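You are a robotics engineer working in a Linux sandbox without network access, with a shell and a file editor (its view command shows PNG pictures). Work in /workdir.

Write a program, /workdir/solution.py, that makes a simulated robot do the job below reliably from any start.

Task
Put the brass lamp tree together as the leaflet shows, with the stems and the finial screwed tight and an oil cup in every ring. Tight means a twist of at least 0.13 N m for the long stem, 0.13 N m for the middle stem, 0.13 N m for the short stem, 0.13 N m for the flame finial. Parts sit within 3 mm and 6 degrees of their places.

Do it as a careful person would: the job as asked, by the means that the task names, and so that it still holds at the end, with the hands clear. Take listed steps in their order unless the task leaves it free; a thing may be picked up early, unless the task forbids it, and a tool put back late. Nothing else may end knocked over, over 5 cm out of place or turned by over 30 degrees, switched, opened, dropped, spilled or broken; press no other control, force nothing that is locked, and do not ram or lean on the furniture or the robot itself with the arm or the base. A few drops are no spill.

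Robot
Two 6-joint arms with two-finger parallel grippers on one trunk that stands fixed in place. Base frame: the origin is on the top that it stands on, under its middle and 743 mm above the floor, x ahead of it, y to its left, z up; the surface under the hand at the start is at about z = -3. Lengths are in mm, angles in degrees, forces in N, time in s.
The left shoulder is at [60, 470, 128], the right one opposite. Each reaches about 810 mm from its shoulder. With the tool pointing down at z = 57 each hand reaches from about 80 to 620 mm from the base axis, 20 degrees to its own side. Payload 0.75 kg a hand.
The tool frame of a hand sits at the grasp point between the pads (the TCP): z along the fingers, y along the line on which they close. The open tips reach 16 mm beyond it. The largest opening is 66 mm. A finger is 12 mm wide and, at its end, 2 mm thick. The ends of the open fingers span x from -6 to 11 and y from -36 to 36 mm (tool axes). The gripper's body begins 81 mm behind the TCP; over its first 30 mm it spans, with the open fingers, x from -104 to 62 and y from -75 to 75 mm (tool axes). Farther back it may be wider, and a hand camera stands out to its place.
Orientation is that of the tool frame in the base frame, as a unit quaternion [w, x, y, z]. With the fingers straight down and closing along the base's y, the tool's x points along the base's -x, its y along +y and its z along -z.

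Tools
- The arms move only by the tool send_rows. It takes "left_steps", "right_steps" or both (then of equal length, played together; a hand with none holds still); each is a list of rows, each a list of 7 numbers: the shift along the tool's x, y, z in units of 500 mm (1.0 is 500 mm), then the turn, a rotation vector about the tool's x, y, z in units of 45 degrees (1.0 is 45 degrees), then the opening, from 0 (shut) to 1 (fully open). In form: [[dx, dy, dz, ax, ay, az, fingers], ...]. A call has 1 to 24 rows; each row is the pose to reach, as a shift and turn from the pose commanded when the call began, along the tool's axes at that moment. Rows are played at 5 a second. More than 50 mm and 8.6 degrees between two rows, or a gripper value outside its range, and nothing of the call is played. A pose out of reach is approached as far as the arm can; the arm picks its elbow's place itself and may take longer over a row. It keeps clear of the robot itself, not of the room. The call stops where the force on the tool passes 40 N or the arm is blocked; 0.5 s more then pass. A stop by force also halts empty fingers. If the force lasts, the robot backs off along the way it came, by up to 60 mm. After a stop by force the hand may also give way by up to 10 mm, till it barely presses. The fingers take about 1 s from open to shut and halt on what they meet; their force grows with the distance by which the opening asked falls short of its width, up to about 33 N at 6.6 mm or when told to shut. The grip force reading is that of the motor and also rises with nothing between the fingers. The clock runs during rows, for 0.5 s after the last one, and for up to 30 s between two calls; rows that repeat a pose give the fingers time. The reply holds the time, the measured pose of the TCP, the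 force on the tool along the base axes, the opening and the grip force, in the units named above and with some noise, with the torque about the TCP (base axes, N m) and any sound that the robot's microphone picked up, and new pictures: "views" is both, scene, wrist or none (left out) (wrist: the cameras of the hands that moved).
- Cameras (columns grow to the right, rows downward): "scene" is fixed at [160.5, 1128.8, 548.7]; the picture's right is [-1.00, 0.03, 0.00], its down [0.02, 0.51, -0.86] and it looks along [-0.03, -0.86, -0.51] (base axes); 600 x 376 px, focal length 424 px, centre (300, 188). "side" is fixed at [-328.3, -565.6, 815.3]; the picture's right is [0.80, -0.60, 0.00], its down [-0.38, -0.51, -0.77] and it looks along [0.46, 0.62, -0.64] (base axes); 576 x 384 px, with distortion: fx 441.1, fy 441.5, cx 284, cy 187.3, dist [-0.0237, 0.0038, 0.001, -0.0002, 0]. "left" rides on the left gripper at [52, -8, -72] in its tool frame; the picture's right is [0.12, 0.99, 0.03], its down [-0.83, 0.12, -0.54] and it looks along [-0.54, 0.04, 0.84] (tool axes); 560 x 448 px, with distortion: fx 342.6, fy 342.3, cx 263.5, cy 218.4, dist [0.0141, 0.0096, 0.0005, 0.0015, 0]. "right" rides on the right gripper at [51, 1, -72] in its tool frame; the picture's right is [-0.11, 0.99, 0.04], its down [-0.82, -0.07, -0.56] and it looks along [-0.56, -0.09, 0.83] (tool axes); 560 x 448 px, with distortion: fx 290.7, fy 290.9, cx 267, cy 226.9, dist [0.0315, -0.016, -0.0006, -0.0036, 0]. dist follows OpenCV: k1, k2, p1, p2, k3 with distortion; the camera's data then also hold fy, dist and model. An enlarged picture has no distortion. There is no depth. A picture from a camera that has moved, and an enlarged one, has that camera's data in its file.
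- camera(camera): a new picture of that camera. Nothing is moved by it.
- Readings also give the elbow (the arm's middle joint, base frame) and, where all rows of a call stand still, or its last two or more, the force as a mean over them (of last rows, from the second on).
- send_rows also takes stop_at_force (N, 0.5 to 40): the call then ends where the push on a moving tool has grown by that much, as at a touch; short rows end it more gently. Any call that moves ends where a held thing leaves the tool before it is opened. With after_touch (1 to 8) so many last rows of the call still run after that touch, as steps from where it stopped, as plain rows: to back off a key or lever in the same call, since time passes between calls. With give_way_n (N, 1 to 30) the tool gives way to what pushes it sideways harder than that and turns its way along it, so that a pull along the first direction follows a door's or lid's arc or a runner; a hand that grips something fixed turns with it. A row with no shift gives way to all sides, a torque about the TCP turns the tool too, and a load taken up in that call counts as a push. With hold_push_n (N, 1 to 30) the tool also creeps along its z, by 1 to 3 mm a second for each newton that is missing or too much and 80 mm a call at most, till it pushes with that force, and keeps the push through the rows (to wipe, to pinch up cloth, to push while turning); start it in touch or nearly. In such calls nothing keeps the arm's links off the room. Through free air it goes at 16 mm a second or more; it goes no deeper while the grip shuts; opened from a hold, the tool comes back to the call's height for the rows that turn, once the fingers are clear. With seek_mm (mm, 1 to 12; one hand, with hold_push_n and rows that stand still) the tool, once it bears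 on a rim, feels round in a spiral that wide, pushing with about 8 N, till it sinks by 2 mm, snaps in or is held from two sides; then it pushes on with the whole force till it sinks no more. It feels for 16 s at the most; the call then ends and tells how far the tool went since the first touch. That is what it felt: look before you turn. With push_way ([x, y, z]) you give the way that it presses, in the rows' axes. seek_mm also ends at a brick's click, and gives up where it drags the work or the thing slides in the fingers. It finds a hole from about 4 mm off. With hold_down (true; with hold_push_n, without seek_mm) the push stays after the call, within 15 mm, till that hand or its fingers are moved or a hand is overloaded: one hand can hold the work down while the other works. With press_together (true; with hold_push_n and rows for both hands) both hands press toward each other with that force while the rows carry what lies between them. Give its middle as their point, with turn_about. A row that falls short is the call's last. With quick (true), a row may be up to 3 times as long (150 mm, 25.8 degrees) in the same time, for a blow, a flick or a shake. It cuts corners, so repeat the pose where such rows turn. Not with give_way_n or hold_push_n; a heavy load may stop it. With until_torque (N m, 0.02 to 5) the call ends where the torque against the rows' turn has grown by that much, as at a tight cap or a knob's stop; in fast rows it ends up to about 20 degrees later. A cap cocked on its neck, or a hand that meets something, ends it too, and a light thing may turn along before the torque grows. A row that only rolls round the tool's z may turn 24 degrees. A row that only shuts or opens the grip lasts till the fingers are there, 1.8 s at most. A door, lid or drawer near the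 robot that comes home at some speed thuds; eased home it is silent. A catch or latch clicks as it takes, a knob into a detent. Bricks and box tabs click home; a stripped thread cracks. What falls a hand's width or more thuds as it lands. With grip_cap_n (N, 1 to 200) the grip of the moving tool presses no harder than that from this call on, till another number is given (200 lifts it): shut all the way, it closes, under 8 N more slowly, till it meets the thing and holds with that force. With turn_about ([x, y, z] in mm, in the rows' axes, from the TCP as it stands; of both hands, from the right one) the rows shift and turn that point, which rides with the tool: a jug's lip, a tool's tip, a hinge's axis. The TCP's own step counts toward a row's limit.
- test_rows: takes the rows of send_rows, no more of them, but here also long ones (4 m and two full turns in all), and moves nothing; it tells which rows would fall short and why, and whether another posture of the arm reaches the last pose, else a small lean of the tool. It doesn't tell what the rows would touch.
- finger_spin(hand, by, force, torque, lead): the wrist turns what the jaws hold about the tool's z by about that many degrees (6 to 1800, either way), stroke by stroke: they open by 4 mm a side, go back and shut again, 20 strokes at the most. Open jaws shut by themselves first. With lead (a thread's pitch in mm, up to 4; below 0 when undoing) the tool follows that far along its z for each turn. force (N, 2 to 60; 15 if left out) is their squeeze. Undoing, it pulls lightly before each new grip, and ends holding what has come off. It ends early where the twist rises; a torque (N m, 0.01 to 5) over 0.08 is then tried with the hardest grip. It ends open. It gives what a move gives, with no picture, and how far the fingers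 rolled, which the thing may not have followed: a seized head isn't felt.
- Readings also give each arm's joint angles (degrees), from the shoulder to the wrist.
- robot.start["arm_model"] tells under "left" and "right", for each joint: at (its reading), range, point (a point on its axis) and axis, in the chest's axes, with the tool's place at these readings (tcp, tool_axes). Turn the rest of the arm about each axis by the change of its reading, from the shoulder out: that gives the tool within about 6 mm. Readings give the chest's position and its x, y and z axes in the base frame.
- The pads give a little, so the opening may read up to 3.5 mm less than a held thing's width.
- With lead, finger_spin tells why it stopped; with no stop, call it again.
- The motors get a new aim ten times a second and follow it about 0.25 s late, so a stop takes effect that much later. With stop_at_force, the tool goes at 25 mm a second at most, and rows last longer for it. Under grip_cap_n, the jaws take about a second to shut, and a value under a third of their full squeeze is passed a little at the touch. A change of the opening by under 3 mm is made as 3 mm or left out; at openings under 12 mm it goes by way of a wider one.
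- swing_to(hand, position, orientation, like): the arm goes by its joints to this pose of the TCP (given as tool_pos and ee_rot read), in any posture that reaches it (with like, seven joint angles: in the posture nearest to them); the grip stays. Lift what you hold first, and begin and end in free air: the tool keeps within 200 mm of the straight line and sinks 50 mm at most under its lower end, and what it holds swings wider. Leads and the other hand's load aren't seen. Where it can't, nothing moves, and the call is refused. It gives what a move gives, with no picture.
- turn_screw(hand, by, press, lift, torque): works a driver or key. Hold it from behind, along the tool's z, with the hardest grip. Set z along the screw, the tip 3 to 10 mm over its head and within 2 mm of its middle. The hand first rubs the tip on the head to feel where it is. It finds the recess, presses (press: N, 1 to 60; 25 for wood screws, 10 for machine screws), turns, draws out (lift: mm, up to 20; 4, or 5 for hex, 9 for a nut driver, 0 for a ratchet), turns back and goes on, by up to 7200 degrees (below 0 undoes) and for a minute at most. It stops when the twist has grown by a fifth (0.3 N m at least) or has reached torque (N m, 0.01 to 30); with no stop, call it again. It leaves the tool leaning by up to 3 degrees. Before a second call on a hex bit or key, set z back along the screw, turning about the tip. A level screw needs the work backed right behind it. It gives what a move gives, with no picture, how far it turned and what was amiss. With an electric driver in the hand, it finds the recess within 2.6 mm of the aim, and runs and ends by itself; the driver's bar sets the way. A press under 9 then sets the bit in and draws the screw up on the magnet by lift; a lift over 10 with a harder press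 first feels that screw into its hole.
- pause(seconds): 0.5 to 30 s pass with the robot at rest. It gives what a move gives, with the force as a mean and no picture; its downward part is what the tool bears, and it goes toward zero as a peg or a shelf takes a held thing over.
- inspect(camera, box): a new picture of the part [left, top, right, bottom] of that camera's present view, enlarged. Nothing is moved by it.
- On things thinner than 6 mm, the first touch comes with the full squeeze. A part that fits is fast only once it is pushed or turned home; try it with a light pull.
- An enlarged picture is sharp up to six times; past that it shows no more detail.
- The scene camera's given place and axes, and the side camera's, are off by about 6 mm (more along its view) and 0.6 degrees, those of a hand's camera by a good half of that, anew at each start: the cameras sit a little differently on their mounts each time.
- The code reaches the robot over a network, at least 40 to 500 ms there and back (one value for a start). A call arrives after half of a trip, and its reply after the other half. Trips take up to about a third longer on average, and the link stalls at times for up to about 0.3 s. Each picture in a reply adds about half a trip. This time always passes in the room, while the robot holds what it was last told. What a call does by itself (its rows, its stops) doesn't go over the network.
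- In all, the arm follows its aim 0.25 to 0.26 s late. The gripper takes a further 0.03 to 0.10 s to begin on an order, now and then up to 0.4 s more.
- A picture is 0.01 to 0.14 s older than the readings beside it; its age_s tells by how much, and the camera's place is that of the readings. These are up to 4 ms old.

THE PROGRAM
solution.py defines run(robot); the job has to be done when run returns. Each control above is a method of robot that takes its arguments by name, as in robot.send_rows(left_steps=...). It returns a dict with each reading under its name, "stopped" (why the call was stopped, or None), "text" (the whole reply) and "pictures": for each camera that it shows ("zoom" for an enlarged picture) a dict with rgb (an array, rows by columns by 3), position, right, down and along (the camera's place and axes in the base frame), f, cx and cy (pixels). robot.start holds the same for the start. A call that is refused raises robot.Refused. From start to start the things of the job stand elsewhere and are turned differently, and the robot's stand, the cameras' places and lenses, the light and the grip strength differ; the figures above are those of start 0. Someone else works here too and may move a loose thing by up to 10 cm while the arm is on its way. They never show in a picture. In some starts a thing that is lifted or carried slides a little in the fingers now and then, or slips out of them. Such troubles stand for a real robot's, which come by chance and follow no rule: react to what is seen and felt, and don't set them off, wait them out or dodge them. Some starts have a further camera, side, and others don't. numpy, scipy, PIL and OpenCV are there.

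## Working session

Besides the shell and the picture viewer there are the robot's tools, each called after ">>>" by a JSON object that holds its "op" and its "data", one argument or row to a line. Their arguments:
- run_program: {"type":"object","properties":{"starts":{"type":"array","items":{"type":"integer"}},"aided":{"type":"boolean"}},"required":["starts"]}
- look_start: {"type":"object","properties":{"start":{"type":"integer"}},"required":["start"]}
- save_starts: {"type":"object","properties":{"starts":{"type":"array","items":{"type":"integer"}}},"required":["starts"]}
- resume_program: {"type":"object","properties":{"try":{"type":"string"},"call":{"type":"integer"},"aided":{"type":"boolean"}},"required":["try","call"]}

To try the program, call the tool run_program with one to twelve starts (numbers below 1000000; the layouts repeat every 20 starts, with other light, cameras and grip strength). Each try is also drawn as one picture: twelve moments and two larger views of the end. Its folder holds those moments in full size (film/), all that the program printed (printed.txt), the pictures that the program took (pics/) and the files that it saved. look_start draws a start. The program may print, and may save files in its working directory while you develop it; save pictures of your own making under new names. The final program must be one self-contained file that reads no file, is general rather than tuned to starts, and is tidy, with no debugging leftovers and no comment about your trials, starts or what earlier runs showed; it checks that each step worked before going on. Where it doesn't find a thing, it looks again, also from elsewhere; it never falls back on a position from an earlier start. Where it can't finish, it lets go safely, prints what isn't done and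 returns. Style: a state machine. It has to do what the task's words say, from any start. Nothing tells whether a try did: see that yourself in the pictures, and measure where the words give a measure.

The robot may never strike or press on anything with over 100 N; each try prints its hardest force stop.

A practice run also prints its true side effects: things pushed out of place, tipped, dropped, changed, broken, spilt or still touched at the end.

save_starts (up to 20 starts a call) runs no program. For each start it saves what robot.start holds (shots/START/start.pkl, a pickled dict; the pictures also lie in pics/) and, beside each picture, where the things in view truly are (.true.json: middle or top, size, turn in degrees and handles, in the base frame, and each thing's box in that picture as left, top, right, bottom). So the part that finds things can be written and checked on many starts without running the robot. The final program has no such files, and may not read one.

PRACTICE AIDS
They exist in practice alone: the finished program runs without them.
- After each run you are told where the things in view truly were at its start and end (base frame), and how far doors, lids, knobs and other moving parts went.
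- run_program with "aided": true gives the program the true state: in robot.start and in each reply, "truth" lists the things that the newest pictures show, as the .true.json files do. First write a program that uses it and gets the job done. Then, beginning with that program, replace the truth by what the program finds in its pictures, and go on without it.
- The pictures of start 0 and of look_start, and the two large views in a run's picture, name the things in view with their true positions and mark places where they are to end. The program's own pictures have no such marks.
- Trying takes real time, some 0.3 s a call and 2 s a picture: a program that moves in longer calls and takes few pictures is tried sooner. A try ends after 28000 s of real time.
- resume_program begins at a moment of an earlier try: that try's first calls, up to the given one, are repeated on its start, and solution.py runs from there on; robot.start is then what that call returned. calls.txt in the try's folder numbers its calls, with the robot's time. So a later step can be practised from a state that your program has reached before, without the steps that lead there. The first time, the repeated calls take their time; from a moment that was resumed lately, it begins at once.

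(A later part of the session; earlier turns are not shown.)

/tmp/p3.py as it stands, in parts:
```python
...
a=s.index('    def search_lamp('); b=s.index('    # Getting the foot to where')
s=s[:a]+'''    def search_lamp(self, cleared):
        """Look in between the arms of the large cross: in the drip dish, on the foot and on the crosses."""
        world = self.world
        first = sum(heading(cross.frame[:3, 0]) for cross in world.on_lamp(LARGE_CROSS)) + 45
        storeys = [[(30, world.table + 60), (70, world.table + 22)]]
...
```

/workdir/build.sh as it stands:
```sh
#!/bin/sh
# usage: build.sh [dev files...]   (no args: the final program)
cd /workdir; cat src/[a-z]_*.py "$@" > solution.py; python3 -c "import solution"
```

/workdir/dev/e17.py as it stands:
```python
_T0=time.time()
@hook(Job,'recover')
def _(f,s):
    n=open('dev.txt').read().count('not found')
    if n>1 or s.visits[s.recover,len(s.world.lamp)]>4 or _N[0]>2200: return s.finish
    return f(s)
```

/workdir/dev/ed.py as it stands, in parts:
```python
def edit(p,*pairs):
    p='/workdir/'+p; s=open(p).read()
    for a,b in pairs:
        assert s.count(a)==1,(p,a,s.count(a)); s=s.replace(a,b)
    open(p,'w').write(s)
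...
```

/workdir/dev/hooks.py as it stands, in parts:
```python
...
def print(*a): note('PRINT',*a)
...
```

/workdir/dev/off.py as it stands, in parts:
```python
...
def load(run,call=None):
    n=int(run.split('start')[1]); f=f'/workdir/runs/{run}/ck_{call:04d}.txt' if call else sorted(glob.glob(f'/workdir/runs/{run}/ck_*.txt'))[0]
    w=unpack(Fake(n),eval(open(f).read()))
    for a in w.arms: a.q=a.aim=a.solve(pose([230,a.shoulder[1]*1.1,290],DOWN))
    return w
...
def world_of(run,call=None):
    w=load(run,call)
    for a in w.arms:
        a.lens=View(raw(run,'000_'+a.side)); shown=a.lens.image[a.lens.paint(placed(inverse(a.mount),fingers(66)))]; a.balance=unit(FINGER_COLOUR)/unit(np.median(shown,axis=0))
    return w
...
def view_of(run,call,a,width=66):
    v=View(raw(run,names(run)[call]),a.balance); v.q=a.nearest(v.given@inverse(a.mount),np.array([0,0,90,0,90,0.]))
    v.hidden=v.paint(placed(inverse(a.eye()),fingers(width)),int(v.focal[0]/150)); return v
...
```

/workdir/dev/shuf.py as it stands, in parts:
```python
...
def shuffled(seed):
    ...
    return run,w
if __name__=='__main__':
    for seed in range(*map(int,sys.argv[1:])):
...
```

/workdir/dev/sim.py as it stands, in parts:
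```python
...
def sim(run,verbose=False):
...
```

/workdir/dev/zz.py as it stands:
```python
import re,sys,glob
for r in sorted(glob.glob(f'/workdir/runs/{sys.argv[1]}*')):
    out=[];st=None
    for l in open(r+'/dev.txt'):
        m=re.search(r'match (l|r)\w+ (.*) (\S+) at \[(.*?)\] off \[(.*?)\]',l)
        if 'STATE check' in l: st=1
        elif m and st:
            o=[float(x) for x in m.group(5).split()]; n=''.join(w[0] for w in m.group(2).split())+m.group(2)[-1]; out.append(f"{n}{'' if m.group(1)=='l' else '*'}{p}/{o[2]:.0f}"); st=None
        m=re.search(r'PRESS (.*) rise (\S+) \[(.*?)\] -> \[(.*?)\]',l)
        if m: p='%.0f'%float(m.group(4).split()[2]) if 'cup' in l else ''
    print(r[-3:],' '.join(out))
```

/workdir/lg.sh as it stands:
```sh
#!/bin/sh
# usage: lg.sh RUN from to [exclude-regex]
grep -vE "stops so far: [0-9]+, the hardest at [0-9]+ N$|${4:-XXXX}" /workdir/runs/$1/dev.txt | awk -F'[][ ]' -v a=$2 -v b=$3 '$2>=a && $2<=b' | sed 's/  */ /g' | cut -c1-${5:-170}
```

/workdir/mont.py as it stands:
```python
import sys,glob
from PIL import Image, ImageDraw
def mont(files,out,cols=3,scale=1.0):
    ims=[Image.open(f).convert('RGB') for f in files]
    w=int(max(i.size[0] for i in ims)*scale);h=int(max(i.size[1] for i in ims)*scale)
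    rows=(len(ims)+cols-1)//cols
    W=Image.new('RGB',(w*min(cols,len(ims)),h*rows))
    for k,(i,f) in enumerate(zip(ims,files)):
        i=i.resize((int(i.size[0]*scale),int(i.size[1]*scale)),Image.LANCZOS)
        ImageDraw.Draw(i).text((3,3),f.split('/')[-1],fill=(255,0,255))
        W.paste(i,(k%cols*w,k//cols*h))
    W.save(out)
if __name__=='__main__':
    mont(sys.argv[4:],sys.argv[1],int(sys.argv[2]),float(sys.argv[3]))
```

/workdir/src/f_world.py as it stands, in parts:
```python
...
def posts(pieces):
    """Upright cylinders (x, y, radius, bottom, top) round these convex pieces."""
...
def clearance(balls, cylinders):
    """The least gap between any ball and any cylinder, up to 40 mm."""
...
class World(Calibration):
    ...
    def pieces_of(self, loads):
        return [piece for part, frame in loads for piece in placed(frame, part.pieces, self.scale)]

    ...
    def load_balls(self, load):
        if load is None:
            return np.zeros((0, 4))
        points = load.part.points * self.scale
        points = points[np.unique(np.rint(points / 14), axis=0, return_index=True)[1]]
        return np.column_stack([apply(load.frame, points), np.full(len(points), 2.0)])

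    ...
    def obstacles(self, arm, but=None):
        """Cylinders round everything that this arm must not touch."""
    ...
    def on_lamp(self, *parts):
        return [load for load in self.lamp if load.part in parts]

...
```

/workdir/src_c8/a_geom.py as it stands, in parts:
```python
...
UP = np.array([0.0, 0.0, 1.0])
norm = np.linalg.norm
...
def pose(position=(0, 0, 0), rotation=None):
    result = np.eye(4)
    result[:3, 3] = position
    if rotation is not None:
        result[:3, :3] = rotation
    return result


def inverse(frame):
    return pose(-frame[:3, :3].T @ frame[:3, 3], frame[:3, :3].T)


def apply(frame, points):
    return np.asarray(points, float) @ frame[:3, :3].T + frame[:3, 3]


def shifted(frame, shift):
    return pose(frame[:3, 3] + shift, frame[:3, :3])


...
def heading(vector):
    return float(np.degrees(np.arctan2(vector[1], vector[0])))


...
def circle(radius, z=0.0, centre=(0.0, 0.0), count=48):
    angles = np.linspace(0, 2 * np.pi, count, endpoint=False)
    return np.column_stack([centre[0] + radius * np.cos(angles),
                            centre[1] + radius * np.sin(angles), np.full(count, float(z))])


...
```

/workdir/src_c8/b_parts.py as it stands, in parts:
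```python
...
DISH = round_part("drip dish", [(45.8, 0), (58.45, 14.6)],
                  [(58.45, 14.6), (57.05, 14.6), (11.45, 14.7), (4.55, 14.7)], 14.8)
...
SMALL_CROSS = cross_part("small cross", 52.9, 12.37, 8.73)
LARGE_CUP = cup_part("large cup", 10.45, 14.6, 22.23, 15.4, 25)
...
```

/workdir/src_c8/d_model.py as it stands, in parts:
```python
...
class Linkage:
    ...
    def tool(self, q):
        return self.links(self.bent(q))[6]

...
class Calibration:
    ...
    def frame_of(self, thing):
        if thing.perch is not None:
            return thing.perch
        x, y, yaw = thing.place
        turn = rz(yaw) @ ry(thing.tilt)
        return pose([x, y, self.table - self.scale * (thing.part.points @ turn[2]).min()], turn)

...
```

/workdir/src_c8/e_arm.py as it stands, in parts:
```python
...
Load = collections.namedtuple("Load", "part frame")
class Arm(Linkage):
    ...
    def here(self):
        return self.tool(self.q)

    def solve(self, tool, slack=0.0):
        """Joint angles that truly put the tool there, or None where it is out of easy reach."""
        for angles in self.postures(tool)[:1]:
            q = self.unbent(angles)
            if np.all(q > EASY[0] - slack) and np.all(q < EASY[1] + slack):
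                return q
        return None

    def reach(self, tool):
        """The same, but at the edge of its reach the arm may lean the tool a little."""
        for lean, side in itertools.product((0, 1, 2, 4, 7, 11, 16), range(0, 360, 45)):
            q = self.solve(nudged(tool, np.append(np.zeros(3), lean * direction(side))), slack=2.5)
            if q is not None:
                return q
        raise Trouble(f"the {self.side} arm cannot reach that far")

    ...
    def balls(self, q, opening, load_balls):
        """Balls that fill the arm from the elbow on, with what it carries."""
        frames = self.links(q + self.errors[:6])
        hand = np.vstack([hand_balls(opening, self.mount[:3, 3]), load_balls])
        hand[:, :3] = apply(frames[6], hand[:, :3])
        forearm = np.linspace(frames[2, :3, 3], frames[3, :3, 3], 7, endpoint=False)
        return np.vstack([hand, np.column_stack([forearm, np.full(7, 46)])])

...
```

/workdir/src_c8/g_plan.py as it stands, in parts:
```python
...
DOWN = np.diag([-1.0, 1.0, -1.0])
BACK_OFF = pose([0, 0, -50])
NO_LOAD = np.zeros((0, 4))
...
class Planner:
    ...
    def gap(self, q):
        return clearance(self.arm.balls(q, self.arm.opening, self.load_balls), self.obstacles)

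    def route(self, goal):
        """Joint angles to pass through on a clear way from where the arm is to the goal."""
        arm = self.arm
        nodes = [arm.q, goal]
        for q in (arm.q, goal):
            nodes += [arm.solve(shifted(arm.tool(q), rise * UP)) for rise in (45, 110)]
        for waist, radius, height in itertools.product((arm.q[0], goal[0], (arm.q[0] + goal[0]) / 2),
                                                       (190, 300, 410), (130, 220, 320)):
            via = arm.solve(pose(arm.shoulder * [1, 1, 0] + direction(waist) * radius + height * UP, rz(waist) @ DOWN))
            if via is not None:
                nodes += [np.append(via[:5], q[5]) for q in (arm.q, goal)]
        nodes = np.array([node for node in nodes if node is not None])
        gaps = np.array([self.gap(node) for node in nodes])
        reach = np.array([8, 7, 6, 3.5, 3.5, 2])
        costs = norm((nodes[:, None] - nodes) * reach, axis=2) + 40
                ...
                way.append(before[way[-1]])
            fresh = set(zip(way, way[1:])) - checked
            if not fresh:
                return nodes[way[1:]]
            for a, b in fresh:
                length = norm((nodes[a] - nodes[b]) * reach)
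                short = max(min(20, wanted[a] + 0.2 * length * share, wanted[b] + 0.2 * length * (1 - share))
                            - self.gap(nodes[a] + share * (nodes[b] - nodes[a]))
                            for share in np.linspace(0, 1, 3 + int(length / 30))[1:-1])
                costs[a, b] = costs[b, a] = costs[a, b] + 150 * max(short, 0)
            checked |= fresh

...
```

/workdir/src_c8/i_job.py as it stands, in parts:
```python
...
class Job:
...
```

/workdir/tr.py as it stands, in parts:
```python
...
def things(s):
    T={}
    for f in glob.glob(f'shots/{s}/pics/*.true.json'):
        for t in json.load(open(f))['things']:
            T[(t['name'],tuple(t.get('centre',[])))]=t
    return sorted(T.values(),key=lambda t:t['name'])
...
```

View /tmp/a.jpg

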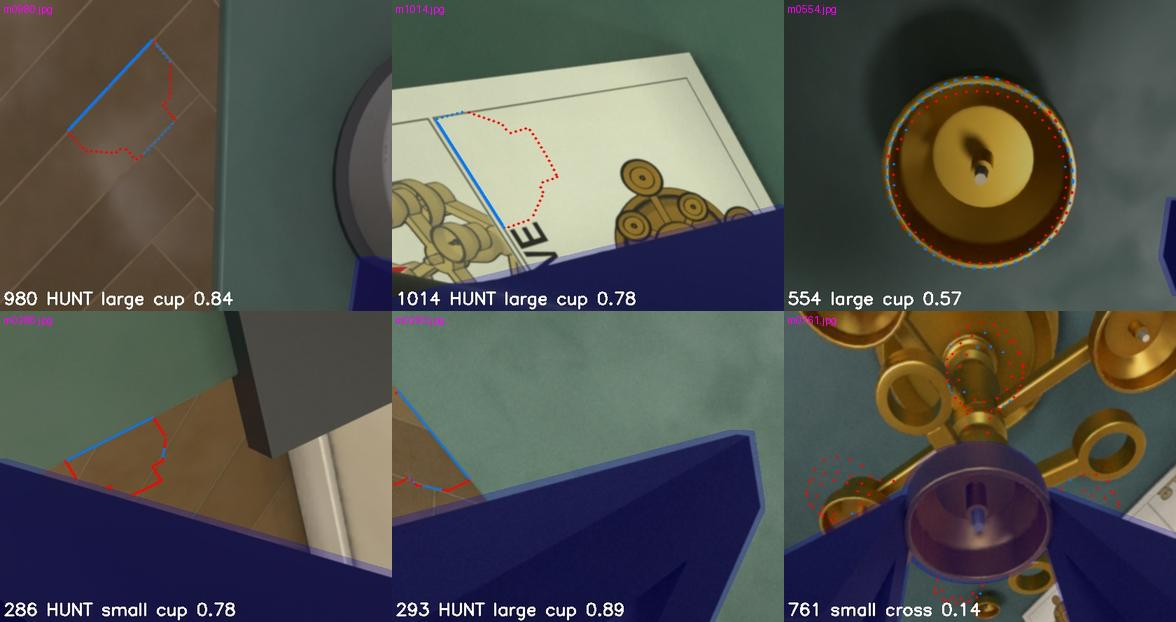

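```bash
cd /workdir && ./lg.sh 036_start156 849 936 "in hand|TRUTH|CHECKP" 175 | sed 's/dq \[[^]]*\]//' | head -80
```

```text
[849 t1274] move l 1 [230. 517. 290.] err [ 1.3 0.8 -0.4]  F [5.0, 0.4, 6.1] w 65.70
[849 t1274] PICK right small cup 0 [507.1 -93.1 1.5] cost 33.91 leans 50 50 to [296.9 96.7 196.8] FINAL
[850 t1278] move r 2 [ 504.4 -137.5 57.3] err [2.6 0.6 1.9]  F [1.8, 0.4, 3.3] w 65.40
[851 t1278] match right small cup 0.83 at [507.1 -93.1 -4.6] off [ 0.6 0.7 -0.3 0.2 0.4 -0. ]
[852 t1281] move r 3 [ 506.6 -110.9 35.2] err [-2.7 0.5 -0.9]  F [-7.3, -4.2, 3.3] w 51.60
[853 t1282] move r 1 [ 506.6 -110.3 34.6] err [-0.7 -0.3 -0.8]  F [-1.1, -2.2, -0.4] w 51.60
[854 t1284] move r 1 [507.4 -98.7 24.9] err [ 0.9 -0.6 1.6]  F [-11.3, -5.7, 2.3] w 51.60
[855 t1286] move r 1 [507.3 -99.7 25.9] err [0.6 0.4 0.6]  F [2.6, 0.8, -1.6] w 51.60
[857 t1290] move r 3 [507.8 -99.6 70.7] err [-2. 1.3 -1.4]  F [0.8, -1.1, -7.7] w 35.10
[858 t1290] match right small cup 0.77 at [505.6 -91. 38.9] off [ 0.2 -1.4 0.8 -0.3 0.1 0. ]
[859 t1293] move r 1 [291.8 46.2 269. ] err [-2.1 1.2 -5.6]  F [1.9, 0.9, -4.8] w 35.10
[860 t1293] match right small cup 0.77 at [290.3 52.7 233.1] off [-0.3 0.3 0. -0.1 0.1 -0. ]
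[861 t1293] match right small cross 0.75 at [259.2 133.8 193.5] off [ 1.2 -3.8 2.2 0.3 0.4 -0.2]
[862 t1295] move r 3 [297.2 86.8 266.2] err [ 1.6 -0.9 -0.6]  F [-6.7, -12.5, -5.3] w 35.10
[863 t1297] move r 2 [297.2 86.8 240.4] err [-0. 0.9 0.9]  F [0.0, -0.7, 3.0] w 35.10
[864 t1298] move r 1 [297. 87. 240.5] err [-1.2 0.1 -0.2]  F [4.1, 6.0, -0.1] w 35.10
[865 t1300] move r 1 [297. 87.1 240.4] err [-0.9 -0.1 -0.2]  F [-1.9, -3.3, -4.7] w 35.10
[866 t1301] move r 1 [297.1 87. 240.4] err [ 2.1 -1.3 -0.7]  F [-1.3, -6.2, -3.9] w 35.10
[867 t1302] move r 1 [297.4 86.8 240.6] err [-0.6 1.2 0.7]  F [2.6, 5.5, 0.8] w 35.10
[868 t1304] move r 1 [297. 87.1 240.3] err [-0.8 0.2 0.6]  F [0.1, -0.7, -3.3] w 35.10
[869 t1305] move r 1 [297.2 86.9 240.5] err [ 0.2 -0.5 -0.4]  F [-1.8, -1.6, -2.2] w 35.10
[870 t1306] move r 1 [297.2 86.9 240.5] err [-0. 0.5 0.1]  F [-0.7, 0.6, -1.2] w 35.10
[871 t1310] move r 1 [297.5 88.1 225.6] err [ 1.4 -0.3 4.5]  F [-0.5, -2.9, 1.0] w 35.10
[871 t1310] PRESS small cup rise 11.2 [ 0.1 0.4 11.4] -> [1.8 0.2 0.7] F [-0.5, -2.9, 1.0]
[873 t1314] move r 4 [295.1 50.6 263.3] err [ 1.1 -0.3 2.9]  F [6.1, 12.5, 2.5] w 51.00
[874 t1315] STATE check
[875 t1315] match right small cup 0.74 at [297.9 92.6 199. ] off [ 1.4 1.7 0.4 -0.1 0.5 0. ]
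[875 t1315] PICK right small cup 0 [428.5 -42.8 79.7] cost 36.74 leans 50 50 to [223. 167.2 196.8] FINAL
[876 t1319] move r 1 [439.8 -85.8 57.2] err [ 2.2 -0.3 2.3]  F [0.8, 1.5, 2.6] w 66.00
[877 t1319] match right small cup 0.72 at [428.5 -42.8 -4.7] off [ 0.5 0.1 0.5 0.2 0.7 -0. ]
[878 t1321] move r 3 [433.6 -60.6 35.6] err [-1.2 -0.6 -1.3]  F [-8.3, -6.3, 2.2] w 51.90
[879 t1323] move r 1 [433.5 -60.2 35.1] err [ 0.1 -0.5 -0.2]  F [-0.8, -0.9, -2.0] w 51.90
[880 t1325] move r 2 [430.6 -48.7 25.3] err [-1.2 -0.3 0.4]  F [-8.5, -6.6, 2.3] w 51.90
[881 t1326] move r 1 [430.6 -48.9 25.4] err [-0.1 -0.5 -0.7]  F [-0.9, -0.9, -1.5] w 51.90
[883 t1330] move r 4 [430.5 -49.4 69.7] err [ 0.8 1.2 -0.8]  F [0.8, -0.3, -6.4] w 35.10
[884 t1330] match right small cup 0.77 at [429.6 -41.3 39.8] off [-0.1 0.3 -0.2 -0.1 -0.2 0. ]
[886 t1337] move r 3 [200.5 120.1 268.1] err [-1.1 0.7 -4.1]  F [3.6, 15.9, 2.8] w 35.10
[887 t1337] match right small cup 0.78 at [202.8 127.1 234.7] off [-1. -1.2 0.3 -0.1 0.1 -0. ]
[888 t1337] match right small cross 0.70 at [260.4 129.9 193.5] off [-0. 0.4 1.8 -1.4 1.8 2.2]
[889 t1339] move r 4 [219.4 161.6 264.4] err [-1.8 0.7 1.8]  F [-4.5, -14.8, -5.2] w 35.10
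[890 t1342] move r 2 [219.4 161.6 238.6] err [0.4 0.2 0.3]  F [3.1, 19.0, 2.8] w 35.10
[891 t1343] move r 1 [219.4 161.7 238.6] err [-0.1 -0.3 -2.1]  F [1.3, 8.8, 1.1] w 35.10
[892 t1344] move r 1 [219.6 162.3 237.7] err [0. 0.2 0.3]  F [1.3, 9.4, 1.5] w 35.10
[893 t1348] move r 1 [219.8 163.1 223.7] err [-0.8 0.7 7.9]  F [0.9, 0.0, 4.6] w 35.10
[893 t1348] PRESS small cup rise 11.2 [ 0.3 1.1 10.6] -> [-0.6 2.2 4.2] F [0.9, 0.0, 4.6]
[894 t1350] move r 2 [218.9 163.8 250.7] err [ 0.3 -1.4 3.6]  F [-0.1, -2.4, -6.1] w 35.10
[895 t1352] move r 1 [200.3 120.8 269.4] err [-0.2 1.6 -3.7]  F [4.5, 15.7, 4.0] w 35.10
[896 t1352] match right small cup 0.80 at [202.5 127.4 236.7] off [-0. -0.3 0.2 0.1 0.2 -0. ]
[897 t1352] match right small cross 0.74 at [260.7 130.7 193.5] off [ 0.4 -1.4 1.8 -1.3 1.9 -0.4]
[898 t1354] move r 3 [220.4 161. 264.5] err [ 0.3 -0. -0.1]  F [-4.5, -18.0, -7.5] w 35.10
[899 t1356] move r 2 [220.4 161. 238.7] err [ 0. -0.6 1.4]  F [5.4, 19.6, 3.3] w 35.10
[900 t1358] move r 1 [220.1 160.2 239.7] err [ 0.1 -0. -1.3]  F [1.3, 7.0, 2.2] w 35.10
[901 t1359] move r 1 [220.2 160.7 239. ] err [-0.7 -0.6 1.8]  F [-1.7, -5.8, -3.2] w 35.10
[902 t1361] move r 1 [220.4 161. 238.7] err [-0.2 0.3 -2.8]  F [-1.4, -7.3, 1.0] w 35.10
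[903 t1362] move r 1 [220.8 162.3 237.2] err [ 0.7 -0.2 -0.3]  F [1.0, 1.4, -1.7] w 35.10
[904 t1364] move r 1 [221.1 162.4 237. ] err [-0.1 0.9 1. ]  F [0.4, 5.8, 0.5] w 35.10
[905 t1365] move r 1 [220.9 162.4 237.1] err [-0. 0. -0.1]  F [-0.5, -3.5, -2.8] w 35.10
[906 t1368] move r 1 [221.1 163.1 223.8] err [-0.3 1. 7.6]  F [-4.1, -14.7, -1.9] w 35.10
[906 t1368] PRESS small cup rise 11.2 [0.7 1.5 9.6] -> [0.3 2.8 3.9] F [-4.1, -14.7, -1.9]
[907 t1372] move r 2 [220.8 164. 250.7] err [-0. 0.7 2.1]  F [-2.6, -18.5, -6.8] w 35.10
[908 t1373] move r 1 [201.3 120.2 269.5] err [ 0.5 -0.9 -0.6]  F [3.2, 15.7, 3.9] w 35.10
[909 t1373] match right small cup 0.81 at [204.2 124.4 239.9] off [-0.2 0.1 -0.2 -0. -0. -0. ]
[910 t1373] match right small cross 0.68 at [261.2 129.5 193.5] off [-0.5 -0.2 2. -0.2 1. -2.1]
[911 t1375] move r 4 [221.5 162.5 264.7] err [-0.7 -0.6 -1.9]  F [-3.3, -17.9, -7.5] w 35.10
[912 t1377] move r 2 [220.9 161.3 237.4] err [0. 1.1 3.9]  F [2.8, 17.0, 3.4] w 35.10
[913 t1379] move r 1 [220.9 161.3 237.4] err [-1.8 0.3 -0.9]  F [4.4, 19.5, 3.2] w 35.10
[914 t1380] move r 1 [221. 161.3 237.2] err [ 0.6 -0.6 -0.1]  F [-0.9, -6.0, -3.1] w 35.10
[915 t1382] move r 1 [221. 161.2 237.3] err [ 0.6 -0.7 -0.4]  F [-3.2, -10.8, -4.6] w 35.10
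[916 t1383] move r 1 [220.8 161.2 237.4] err [0.1 0.2 0.9]  F [0.8, 1.5, 0.4] w 35.10
[917 t1384] move r 1 [220.7 161. 237.7] err [0.3 0.7 0.9]  F [2.7, 7.6, 1.9] w 35.10
[918 t1386] move r 1 [220.7 161. 237.7] err [ 0.2 -0.4 -0.5]  F [-1.2, -6.7, -3.8] w 35.10
[919 t1387] move r 1 [220.7 161. 237.6] err [ 0.2 -0.4 -0.3]  F [-2.7, -8.1, -4.1] w 35.10
[920 t1391] move r 1 [221.2 161.2 224. ] err [-0.5 1.3 4.2]  F [-2.1, -6.0, 1.6] w 35.10
[920 t1391] PRESS small cup rise 11.2 [-0.4 -1.8 9.5] -> [-1.2 -0.3 0.4] F [-2.1, -6.0, 1.6]
[922 t1395] move r 4 [204.8 128.2 261.1] err [1.5 1.6 0.8]  F [4.1, 16.1, 3.6] w 51.00
[923 t1397] STATE check
[924 t1397] match right small cup 0.81 at [224. 167.4 198.7] off [-0.1 0.8 1.5 0.1 0.7 -0. ]
[924 t1397] STATE inspect
[926 t1404] move r 1 [252.7 -13.2 364. ] err [-2.8 -0.3 -1.6]  F [0.5, 3.8, -1.1] w 66.00
[928 t1404] match right small cross 0.75 at [260.9 129.5 193.5] off [-0.3 -0.7 3.2 -0.2 0.5 0.1]
```

```bash
cd /workdir && ./lg.sh 036_start156 924 971 "in hand|TRUTH|CHECKP|move|small c" 175 | head -12; ./lg.sh 036_start156 790 812 "in hand|TRUTH|CHECKP" 175 | sed 's/dq \[[^]]*\]//'; R=runs/036_start156; python3 mont.py /tmp/a.jpg 4 0.55 $(ls $R/m08*.jpg | awk -F/m '$2+0>=800 && $2+0<=880' | grep -vE "m081[3-9]|m082|m083[0-8]|m085[18]") 
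```

```text
[924 t1397] STATE inspect
[929 t1404] match right large cup 0.76 at [176.5 134. 132.6] off [-0.6 2.2 0.2 0.2 0.5 -0. ]
[930 t1404] match right large cup 0.89 at [344.8 125.9 132.6] off [ 0.6 2.2 0.4 0.1 0.5 -0. ]
[931 t1404] match right large cup 0.18 at [256.6 45.8 134.6] off [ 9.2 1.5 3.4 3.3 -2.6 0. ]
[932 t1404] match right large cup 0.94 at [264.7 214.1 132.7] off [-0. 2.9 0.7 0.2 0.4 -0. ]
[941 t1413] match left large cup 0.75 at [175.3 136.4 132.6] off [-0.7 0.8 -1.9 0.1 0.5 -0. ]
[942 t1413] match left large cup 0.94 at [343.6 128.5 132.6] off [ 0.5 1.6 -0. 0.7 0.4 -0. ]
[943 t1413] match left large cup 0.09 at [255.5 48.3 134.6] off [ 7.1 -3.4 -0.7 -2.4 -1.2 0. ]
[944 t1413] match left large cup 0.94 at [263.4 216.6 132.7] off [-0. 1.9 -1.8 -0.1 0.7 0. ]
[952 t1417] match left large cup 0.78 at [175.2 136.6 132.6] off [-0.6 1. -1.9 0.3 0.5 -0. ]
[953 t1417] match left large cup 0.99 at [343.6 129.1 132.6] off [ 1. 0.8 -0.9 -0. -0.1 0. ]
[954 t1417] match left large cup 0.08 at [255.7 48.6 134.6] off [-8. 6.6 1.1 -0.8 -0.7 0. ]
[790 t1145] move l 1 [230. 517. 290.] err [ 1.9 -0.6 1.8]  F [5.8, 0.6, 5.6] w 66.00
[790 t1145] PICK right small cup 0 [ 233.1 -336.1 73.8] cost 27.84 leans 40 40 to [221.8 95.6 196.8] FINAL
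[792 t1152] move r 1 [ 267.2 -349.3 64.5] err [-0.4 1.8 1.6]  F [1.7, -1.0, 4.3] w 66.00
[793 t1152] match right small cup 0.83 at [ 233.1 -336.1 -4.5] off [ 0.5 0.3 0.1 0.1 0.2 -0. ]
[794 t1154] move r 3 [ 247.2 -341.2 38.4] err [ 1.8 0.2 -1.3]  F [0.9, -0.8, 3.6] w 51.90
[795 t1156] move r 1 [ 247.3 -341.2 38.4] err [-0.4 0.5 -0.3]  F [4.4, 1.0, -3.4] w 51.90
[796 t1158] move r 2 [ 237.6 -337.5 26.2] err [-1.6 0.2 -0.3]  F [3.7, 0.3, 1.9] w 51.90
[798 t1161] move r 4 [ 236. -337.2 70.9] err [ 2.7 -1.3 -0.1]  F [-1.5, -0.3, -6.3] w 34.20
[799 t1161] match right small cup 0.76 at [ 236.3 -337.2 40.4] off [-0.1 -0.3 0.2 -0. -0. -0. ]
[800 t1166] move r 1 [178.3 77.9 269.2] err [-4.6 -3.3 -0.8]  F [-1.2, -13.0, -5.0] w 33.90
[801 t1166] match right small cup 0.75 at [174.9 76.8 237.9] off [ 0. -0.3 0.6 0. 0.2 -0. ]
[802 t1166] match right small cross 0.74 at [259.1 133.1 193.5] off [ 0.6 -4. 3.1 0.1 0.9 -0.1]
[803 t1168] move r 4 [222.2 90.6 266.4] err [ 1.4 2.8 -1.1]  F [-1.6, -5.5, -1.1] w 33.60
[804 t1170] move r 2 [222.2 90.6 240.6] err [-1.2 -0. 2.6]  F [4.7, 14.6, 3.4] w 33.60
[805 t1172] move r 1 [222.2 90.6 240.6] err [ 0.6 -0.7 -1.1]  F [0.0, 1.6, 2.9] w 33.60
[806 t1174] move r 1 [222.4 90.8 240.1] err [-0.1 -0.1 -0.2]  F [0.2, 3.7, -0.4] w 33.60
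[807 t1177] move r 1 [222.5 91.4 225.7] err [0.5 0.1 3.7]  F [-2.9, -8.8, -1.3] w 33.60
[807 t1177] PRESS small cup rise 11.2 [ 0. 0.2 10.5] -> [ 0.6 0.3 -0.1] F [-2.9, -8.8, -1.3]
[809 t1181] move r 4 [209.6 63.2 268.3] err [1.3 0. 3.3]  F [4.0, 9.6, 0.9] w 49.80
[810 t1183] STATE check
[811 t1183] match right small cup 0.76 at [223.4 92.5 199.1] off [ 0.7 0.5 1.4 0.3 0.8 -0. ]
[811 t1183] PICK right small cup 0 [ 445.6 -265.5 -40.6] cost 34.31 leans 0 0 to [100. 40. -4.6] 
[812 t1196] move r 2 [ 449.1 -265.2 76.4] err [-1.1 -0.3 0.1]  F [-7.6, -4.7, 0.3] w 65.70
```

View /tmp/a.jpg

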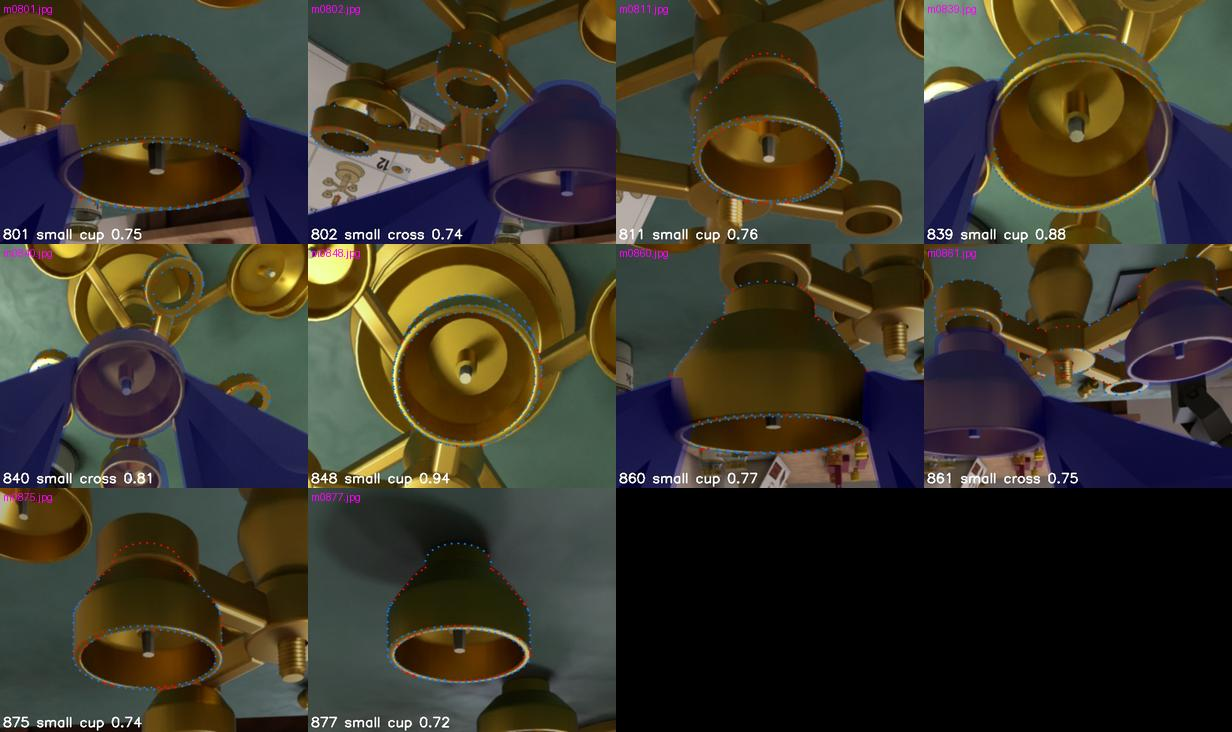

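```bash
cd /workdir && ./lg.sh 036_start156 757 775 "in hand|TRUTH|CHECKP" 175 | sed 's/dq \[[^]]*\]//'; grep -h "heard" runs/036_*/dev.txt | cut -c1-120; grep -c heard runs/036_*/dev.txt | grep -v ":0"; ls runs/036_start156/film
```

```text
[757 t1088] match left large cup 0.99 at [262.3 216.7 132.4] off [ 1.5 2. -1.2 -0. 0.3 0. ]
[757 t1088] HEADINGS 87.23 4 cups 
[757 t1088] STATE search
[757 t1088] PICK left small cross 0 [224.1 -27.4 42.1] cost 7.59 leans 0 0 to [258.7 132.5 193.2] FINAL
[759 t1096] move l 2 [223.9 -30.9 62.9] err [-2.3 -1.5 2.2]  F [0.4, -2.7, 4.6] w 65.70
[760 t1096] match left small cross 0.85 at [224.1 -27.4 -4.6] off [-0.4 0.3 -0.4 0.1 0.1 0. ]
[761 t1098] move l 3 [223.5 -30.6 28.8] err [ 1.7 0.2 -0.5]  F [0.2, -2.0, 3.7] w 44.70
[762 t1100] move l 1 [223.6 -30.5 28.3] err [ 0.6 0.2 -0.1]  F [1.2, -5.3, 0.3] w 44.70
[763 t1102] move l 2 [223.5 -30.6 12.8] err [-1.7 -0.6 1.7]  F [0.8, -1.9, 4.4] w 44.70
[764 t1104] move l 1 [223.5 -30.6 12.8] err [ 1.6 -0.5 1.3]  F [4.2, -14.6, -1.5] w 44.70
[765 t1106] move l 1 [223.7 -30.6 14.1] err [ 1.2 0.5 -1.5]  F [3.8, -10.1, -0.1] w 44.70
[766 t1107] move l 1 [223.7 -30.6 12.6] err [ 0.7 0. -0. ]  F [0.5, -1.3, 0.0] w 44.70
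[768 t1111] move l 4 [223.4 -30.6 57.7] err [-1.4 1.5 -6. ]  F [0.6, 0.2, -8.9] w 29.10
[769 t1111] match left small cross 0.84 at [222.1 -25.4 34.3] off [-0.1 -0. -0. 0.1 -0.1 0. ]
[770 t1111] match left small cross 0.69 at [221.9 -25.4 34.3] off [-0.1 0.7 1.1 1.3 -0.1 0.5]
[771 t1116] move l 2 [292.7 132.7 252.3] err [-2.6 0.5 -0.7]  F [9.2, -12.0, 3.4] w 29.10
[772 t1116] match left small cross 0.82 at [286.1 132.9 234.5] off [ 0.3 -0. -0.6 -0. -0.2 -0.2]
[773 t1116] match left small cross 0.68 at [286.4 132.9 234. ] off [-0.7 -0.2 1.1 -1.2 1.2 0.4]
[774 t1116] match left middle stem 0.93 at [258.7 132.5 138.4] off [ 0.3 0.6 0.3 -0.1 0.5 0. ]
[775 t1118] move l 2 [263.1 133.2 247.6] err [1.1 1.7 1.4]  F [8.3, -11.7, 3.1] w 29.10
[1102 t1616] TEXT send_rows heard: thud | stopped in row 13 (right hand): the held thing left the tool; the commanded po
runs/036_start149/dev.txt:1
00_0s.png
01_56s.png
02_107s.png
03_200s.png
04_320s.png
05_491s.png
06_712s.png
07_881s.png
08_1083s.png
09_1404s.png
10_1727s.png
11_2095s.png
```

```bash
cd /workdir && R=runs/036_start156; grep -n "PICK.*large cup" $R/dev.txt | cut -c1-150; ./lg.sh 036_start156 750 757 "move" 120; python3 mont.py /tmp/a.jpg 3 0.75 $R/film/08_1083s.png $R/film/09_1404s.png $R/m0774.jpg $R/m0790.jpg $R/m0802.jpg $R/m0888.jpg
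```

```text
301:[480 t656] PICK left large cup 0 [427.6 187.1 -29.8] cost 5.55 leans 0 0 to [175.1 133.2 131.2] FINAL
323:[500 t691] PICK left large cup 0 [ 263.6 -217.    57.8] cost 36.30 leans 50 50 to [343.8 131.3 131.2] FINAL
357:[529 t743] PICK right large cup 0 [ 312.2 -315.   -83.6] cost 19.12 leans 20 20 to [257.4  49.1 131.2] FINAL
383:[552 t780] PICK right large cup 0 [  30.1 -282.4    7.9] cost 34.64 leans 0 0 to [100.   40.   -4.5] 
391:[557 t789] PICK right large cup 0 [  29.5 -281.5  -12.7] cost 33.52 leans 0 0 to [100.   40.   -4.5] 
400:[563 t798] PICK right large cup 0 [  29.8 -281.2   -9.4] cost 34.78 leans 0 0 to [100.   40.   -4.5] 
417:[581 t838] PICK left large cup 0 [101.9  40.3  59.8] cost 8.04 leans 0 0 to [260.8 214.7 131.2] FINAL
771:[982 t1456] PICK left large cup 77.03 [-122.4   13.8  132.2] cost 62.78 leans 29 52 to [255.6  48.5 131.6] FINAL
806:[1017 t1520] PICK right large cup 0 [381.8  44.4  -9.9] cost 20.08 leans 20 20 to [255.6  48.5 131.6] FINAL
[750 t1084] match left middle stem 0.83 at [259.8 133.4 138.4] off [-0.5 -0.3 0.4 0. 0.2 -0. ]
[750 t1084] CHECKPOINT ON 10 middle stem
[750 t1084] STATE inspect
[753 t1088] match left middle stem 0.89 at [259.8 133.4 138.4] off [-1.4 -0.9 0.6 -0.4 1.1 0. ]
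[754 t1088] match left large cup 0.87 at [174.5 136.1 132.3] off [ 0.5 1.3 -1.2 -0.4 0.6 0. ]
[755 t1088] match left large cup 0.99 at [342.8 128.9 132.3] off [ 1.1 0.4 0.6 -0.5 0.3 0. ]
[756 t1088] match left large cup 0.96 at [255. 48.3 134.3] off [ 0.3 0.5 -2.8 0. 0.2 -0. ]
[757 t1088] match left large cup 0.99 at [262.3 216.7 132.4] off [ 1.5 2. -1.2 -0. 0.3 0. ]
[757 t1088] HEADINGS 87.23 4 cups 
[757 t1088] STATE search
[757 t1088] PICK left small cross 0 [224.1 -27.4 42.1] cost 7.59 leans 0 0 to [258.7 132.5 193.2] FINALTraceback (most recent call last):
  File "/workdir/mont.py", line 14, in <module>
    mont(sys.argv[4:],sys.argv[1],int(sys.argv[2]),float(sys.argv[3]))
    ~~~~^^^^^^^^^^^^^^^^^^^^^^^^^^^^^^^^^^^^^^^^^^^^^^^^^^^^^^^^^^^^^^
  File "/workdir/mont.py", line 4, in mont
    ims=[Image.open(f).convert('RGB') for f in files]
         ~~~~~~~~~~^^^
    fp = builtins.open(filename, "rb")
FileNotFoundError: [Errno 2] No such file or directory: 'runs/036_start156/m0790.jpg'
```

View /tmp/a.jpg

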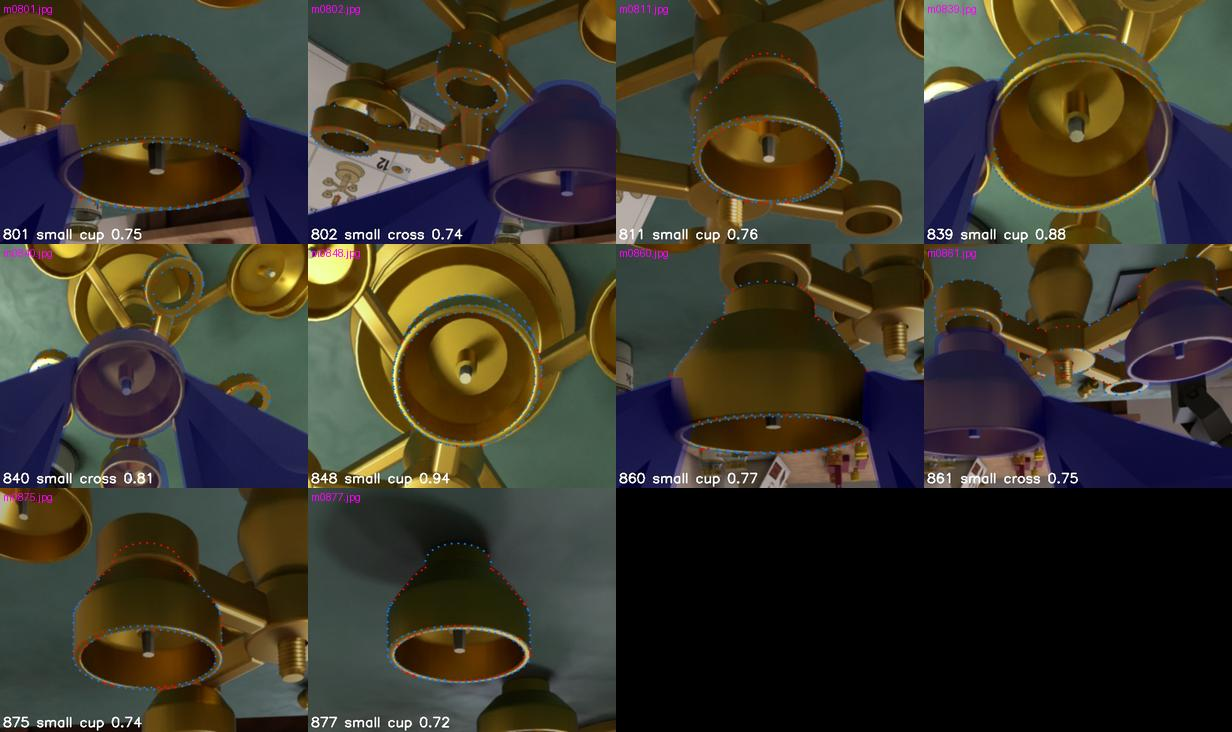

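```bash
cd /workdir && R=runs/036_start156; python3 mont.py /tmp/a.jpg 3 0.7 $R/film/08_1083s.png $R/film/09_1404s.png $R/m0772.jpg $R/m0840.jpg $R/m0888.jpg $R/m0931.jpg
```

```text
(no output)
```

View /tmp/a.jpg

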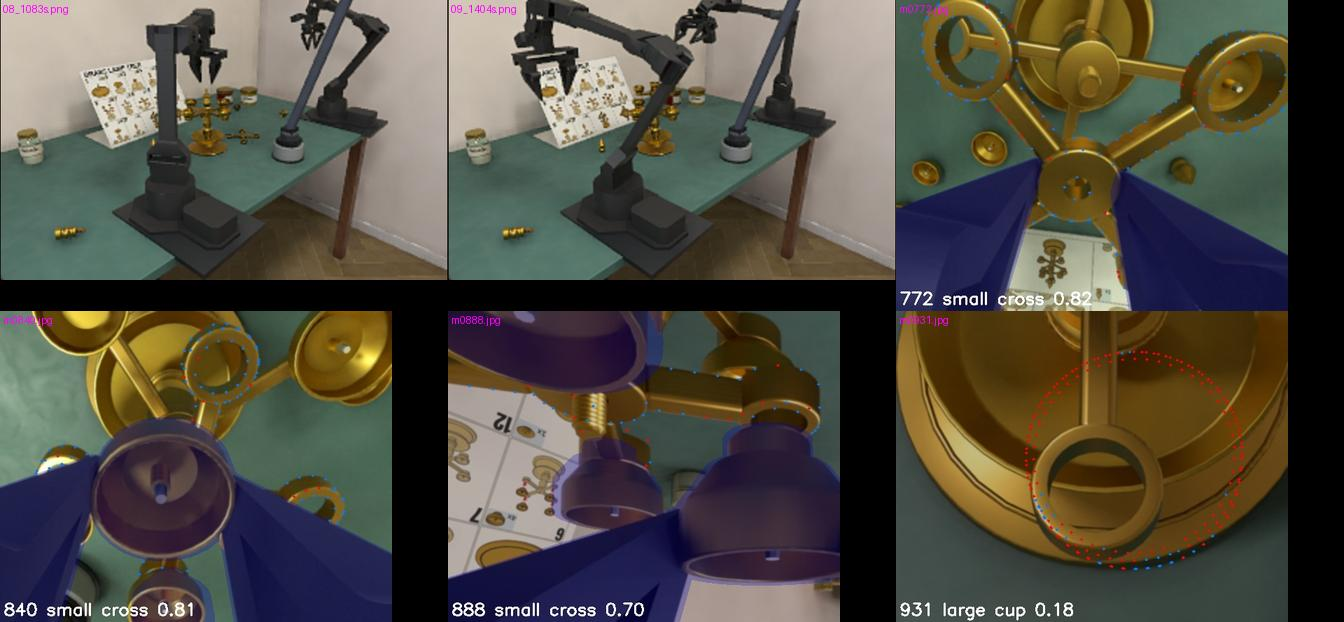

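```bash
cd /workdir && ./build.sh dev/hooks.py dev/e17.py && cd dev && cat > /tmp/t.py <<'E'
from off import *
run='036_start156'; w=world_of(run,750); a=w.arms[0]
Q={c:view_of(run,c,a).q for c in (757,760,769,772)}
cross=[t for t in w.things if t.part is SMALL_CROSS][0]; F=w.frame_of(cross); w.things.remove(cross)
cup=[l for l in w.on_lamp(LARGE_CUP) if l.frame[1,3]<80]; ob=posts(w.pieces_of(cup))
def near(q,op,lb):
    B=a.balls(q,op,lb); g=[clearance(b[None],ob) for b in B]; k=np.argmin(g); return '%.0f ball%d %s'%(g[k],k,apply(inverse(a.tool(q)),B[k,:3]).round())
def walk(path,op,lb):
    for p,q in zip(path,path[1:]):
        for s in np.linspace(0,1,9): x=p+s*(q-p); print('  ',a.tool(x)[:3,3].round(),near(x,op,lb))
for c in Q: print(c,Q[c],a.tool(Q[c])[:3,3],heading(a.tool(Q[c])[:3,0]))
a.q=Q[757]; a.opening=66; walk(list(Planner(w,a).route(Q[760]))[-2:],66,NO_LOAD)
low=a.solve(shifted(a.tool(Q[769]),-39*UP)); a.load=Load(SMALL_CROSS,inverse(a.tool(low))@F); lb=w.load_balls(a.load); a.opening=0
print('lift',near(low,29,lb),near(Q[769],29,lb)); a.q=Q[769]; r=Planner(w,a).route(Q[772]); walk([a.q,*r],29,lb)
E
PYTHONPATH=. python3 /tmp/t.py
```

```text
Traceback (most recent call last):
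  File "/tmp/t.py", line 1, in <module>
    from off import *
  File "/workdir/dev/off.py", line 3, in <module>
    from solution import *
  File "/workdir/solution.py", line 6, in <module>
    import cv2
ModuleNotFoundError: No module named 'cv2'
```

```bash
cd /workdir/dev && cp /tmp/t.py zz.py && python3 zz.py
```

```text
757 [-56.8  10.4  55.9  -9.7 118.4 -85.9] [242.1 145.7 335.9] -149.22285128650648
760 [-71.9  39.3  62.7  -1.7  78.   26.1] [223.4 -34.8  59.9] 86.83165291039289
769 [-71.4  40.1  63.9  -2.6  77.   26.7] [223.8 -31.6  46.7] 86.93846767365973
772 [-55.1   9.   75.2  -1.8  95.2 -49.6] [292.2 134.9 246.5] 179.30907191235056
   [223. -35. 170.] 40 ball0 [  4. -34.   7.]
   [224. -37. 156.] 40 ball0 [  3. -34.   7.]
   [225. -38. 142.] 40 ball0 [  3. -34.   7.]
   [225. -39. 129.] 38 ball23 [ 53. -12. -78.]
   [225. -39. 115.] 27 ball23 [ 52. -12. -78.]
   [225. -39. 101.] 18 ball23 [ 52. -12. -78.]
   [225. -38.  87.] 12 ball23 [ 52. -12. -78.]
   [224. -37.  74.] 11 ball23 [ 52. -12. -78.]
   [223. -35.  60.] 11 ball23 [ 52. -12. -78.]
lift 25 ball25 [  -0.   -0. -127.] 12 ball23 [ 52. -12. -78.]
   [224. -32.  47.] 12 ball23 [ 52. -12. -78.]
   [219. -15.  91.] 6 ball17 [ 18.  28. -70.]
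   [213.   5. 133.] -1 ball90 [31. 44. -1.]
   [205.  29. 172.] 1 ball71 [-22.  43.   9.]
   [197.  55. 208.] 37 ball45 [-31.  26.  10.]
   [188.  84. 241.] 40 ball0 [  4. -15.   8.]
   [178. 116. 271.] 40 ball0 [  4. -15.   8.]
   [167. 150. 298.] 40 ball0 [  4. -15.   8.]
   [155. 186. 320.] 40 ball0 [  4. -15.   8.]
   [155. 186. 320.] 40 ball0 [  4. -15.   8.]
   [170. 176. 313.] 40 ball0 [  4. -15.   8.]
   [186. 167. 305.] 40 ball0 [  4. -15.   8.]
   [203. 159. 296.] 40 ball0 [  4. -15.   8.]
   [219. 152. 287.] 40 ball0 [  4. -15.   8.]
   [237. 146. 278.] 40 ball0 [  4. -15.   8.]
   [255. 141. 268.] 40 ball0 [  4. -15.   8.]
   [273. 137. 257.] 40 ball0 [  4. -15.   8.]
   [292. 135. 247.] 40 ball0 [  4. -15.   8.]
```

```bash
cd /workdir/dev && cat > routes.py <<'E'
# collect route problems from simulated jobs: python3 routes.py collect a b step ; python3 routes.py test
import shuf, sim as M
from off import *
import time
def collect(seed):
    run,w=shuf.shuffled(seed)
    if seed<20: w=load(run)
    P=[]; M.load=lambda r:w; old=Job.choose
    def go(a,tool,tag):
        try: q=a.reach(tool)
        except Trouble: return
        p=Planner(w,a); P.append((seed,tag,a.side,a.errors.copy(),a.q.copy(),q,a.opening,p.load_balls,p.obstacles.astype(np.float32),w.site.copy())); a.q=q
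    def choose(j):
        st=old(j); m=j.move
        if st==j.pick:
            a=m.arm; F=w.frame_of(m.thing); n=m.thing.part.name
            for o in w.arms:
                rest=pose([230,1.1*o.shoulder[1],290],DOWN)
                if o is not a and norm((o.here()-rest)[:3,3])>30: go(o,rest,'park')
            go(a,F@m.grasp@BACK_OFF,'to '+n); w.things.remove(m.thing)
            a.q=a.reach(shifted(F@m.grasp,45*UP)); a.load=Load(m.thing.part,inverse(m.grasp)); a.opening=0
            go(a,shifted(m.target@m.grasp,(60 if m.thing.part is DISH else 42)*UP),'carry '+n)
            a.q=a.reach(m.target@m.grasp@BACK_OFF); a.load=None; a.opening=66; w.things.append(m.thing)
        return st
    for a in w.arms: a.opening=66; a.load=None
    Job.choose=choose
    try: M.sim(run)
    except Exception as e: print(seed,'FAIL',repr(e))
    Job.choose=old; pickle.dump(P,open(f'/tmp/sh/r{seed:03d}.pkl','wb'))
def test(k,n):
    w=load('036_start156'); t=time.time(); N=0; bad=[]; L=0
    for f in sorted(glob.glob('/tmp/sh/r*.pkl'))[k::n]:
        for seed,tag,side,err,q0,q1,op,lb,ob,site in pickle.load(open(f,'rb')):
            a=w.arms[side=='right']; a.errors[:]=err; a.q=q0; a.opening=op; a.width=op or 30; w.site=site; p=Planner(w,a,ob.astype(float)); p.load_balls=lb
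            r=[q0,*p.route(q1)]; N+=1; a.opening=a.width
            X=np.vstack([np.linspace(x,y,3+int(np.abs(x-y)[:3].max()/1.5)) for x,y in zip(r,r[1:])]); g=[p.gap(x) for x in X]
            L+=norm(np.diff([a.tool(x)[:3,3] for x in X],axis=0),axis=1).sum()
            if min(g)<min(8,g[0]-2.5,g[-1]-2.5): bad.append('%d %s %.0f(%.0f,%.0f)'%(seed,tag,min(g),g[0],g[-1]))
    print(N,'routes %.0fs'%(time.time()-t),'mean len %.0f'%(L/N),len(bad),'; '.join(bad))
if __name__=='__main__':
    if sys.argv[1]=='collect':
        for s in range(*map(int,sys.argv[2:])): collect(s)
    else: test(*map(int,sys.argv[2:]))
E
export OMP_NUM_THREADS=1; (timeout 570 python3 routes.py collect 0 34 2 > /tmp/sh/a.txt 2>&1 & timeout 570 python3 routes.py collect 1 34 2 > /tmp/sh/b.txt 2>&1; wait); ls /tmp/sh/r*.pkl | wc -l; grep -h FAIL /tmp/sh/[ab].txt | head
```

```text
34
```

```bash
cd /workdir/dev && export OMP_NUM_THREADS=1; (timeout 570 python3 routes.py test 0 2 & timeout 570 python3 routes.py test 1 2; wait) 2>&1 | cut -c1-1500
```

```text
920 routes 57s mean len 434 10 0 carry small cross 3(19,21); 4 to short stem 4(40,33); 8 to small cup 6(40,9); 12 carry small cross 2(22,22); 16 carry small cross -6(11,22); 20 carry small cross -7(3,22); 22 carry finial -1(11,9); 24 to short stem 4(40,33); 24 to finial -1(40,29); 32 carry small cross 2(22,22)
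932 routes 59s mean len 427 5 9 to small cup 8(40,13); 15 to middle stem 2(18,35); 19 to finial 6(40,17); 23 carry small cup 5(40,35); 23 carry small cup -2(9,35)
```

```bash
cd /workdir && python3 - <<'E'
import sys; sys.path.insert(0,'dev')
from ed import edit
edit('src/g_plan.py',
('''        for q in (arm.q, goal):
            nodes += [arm.solve(shifted(arm.tool(q), rise * UP)) for rise in (45, 110)]
''','''        for q, aside, rise in itertools.product(nodes, [0 * UP, *circle(60, count=8)], (0, 45, 110, 190)):
            nodes.append(arm.solve(shifted(arm.tool(q), aside + rise * UP)))
'''),
("3 + int(length / 30)","3 + int(length / 20)"))
E
./build.sh dev/hooks.py dev/e17.py; cd dev; export OMP_NUM_THREADS=1; (timeout 570 python3 routes.py test 0 2 & timeout 570 python3 routes.py test 1 2; wait) 2>&1 | cut -c1-1500
```

```text
920 routes 145s mean len 424 1 24 to finial -1(40,29)
932 routes 152s mean len 415 1 23 carry small cup 6(9,35)
```

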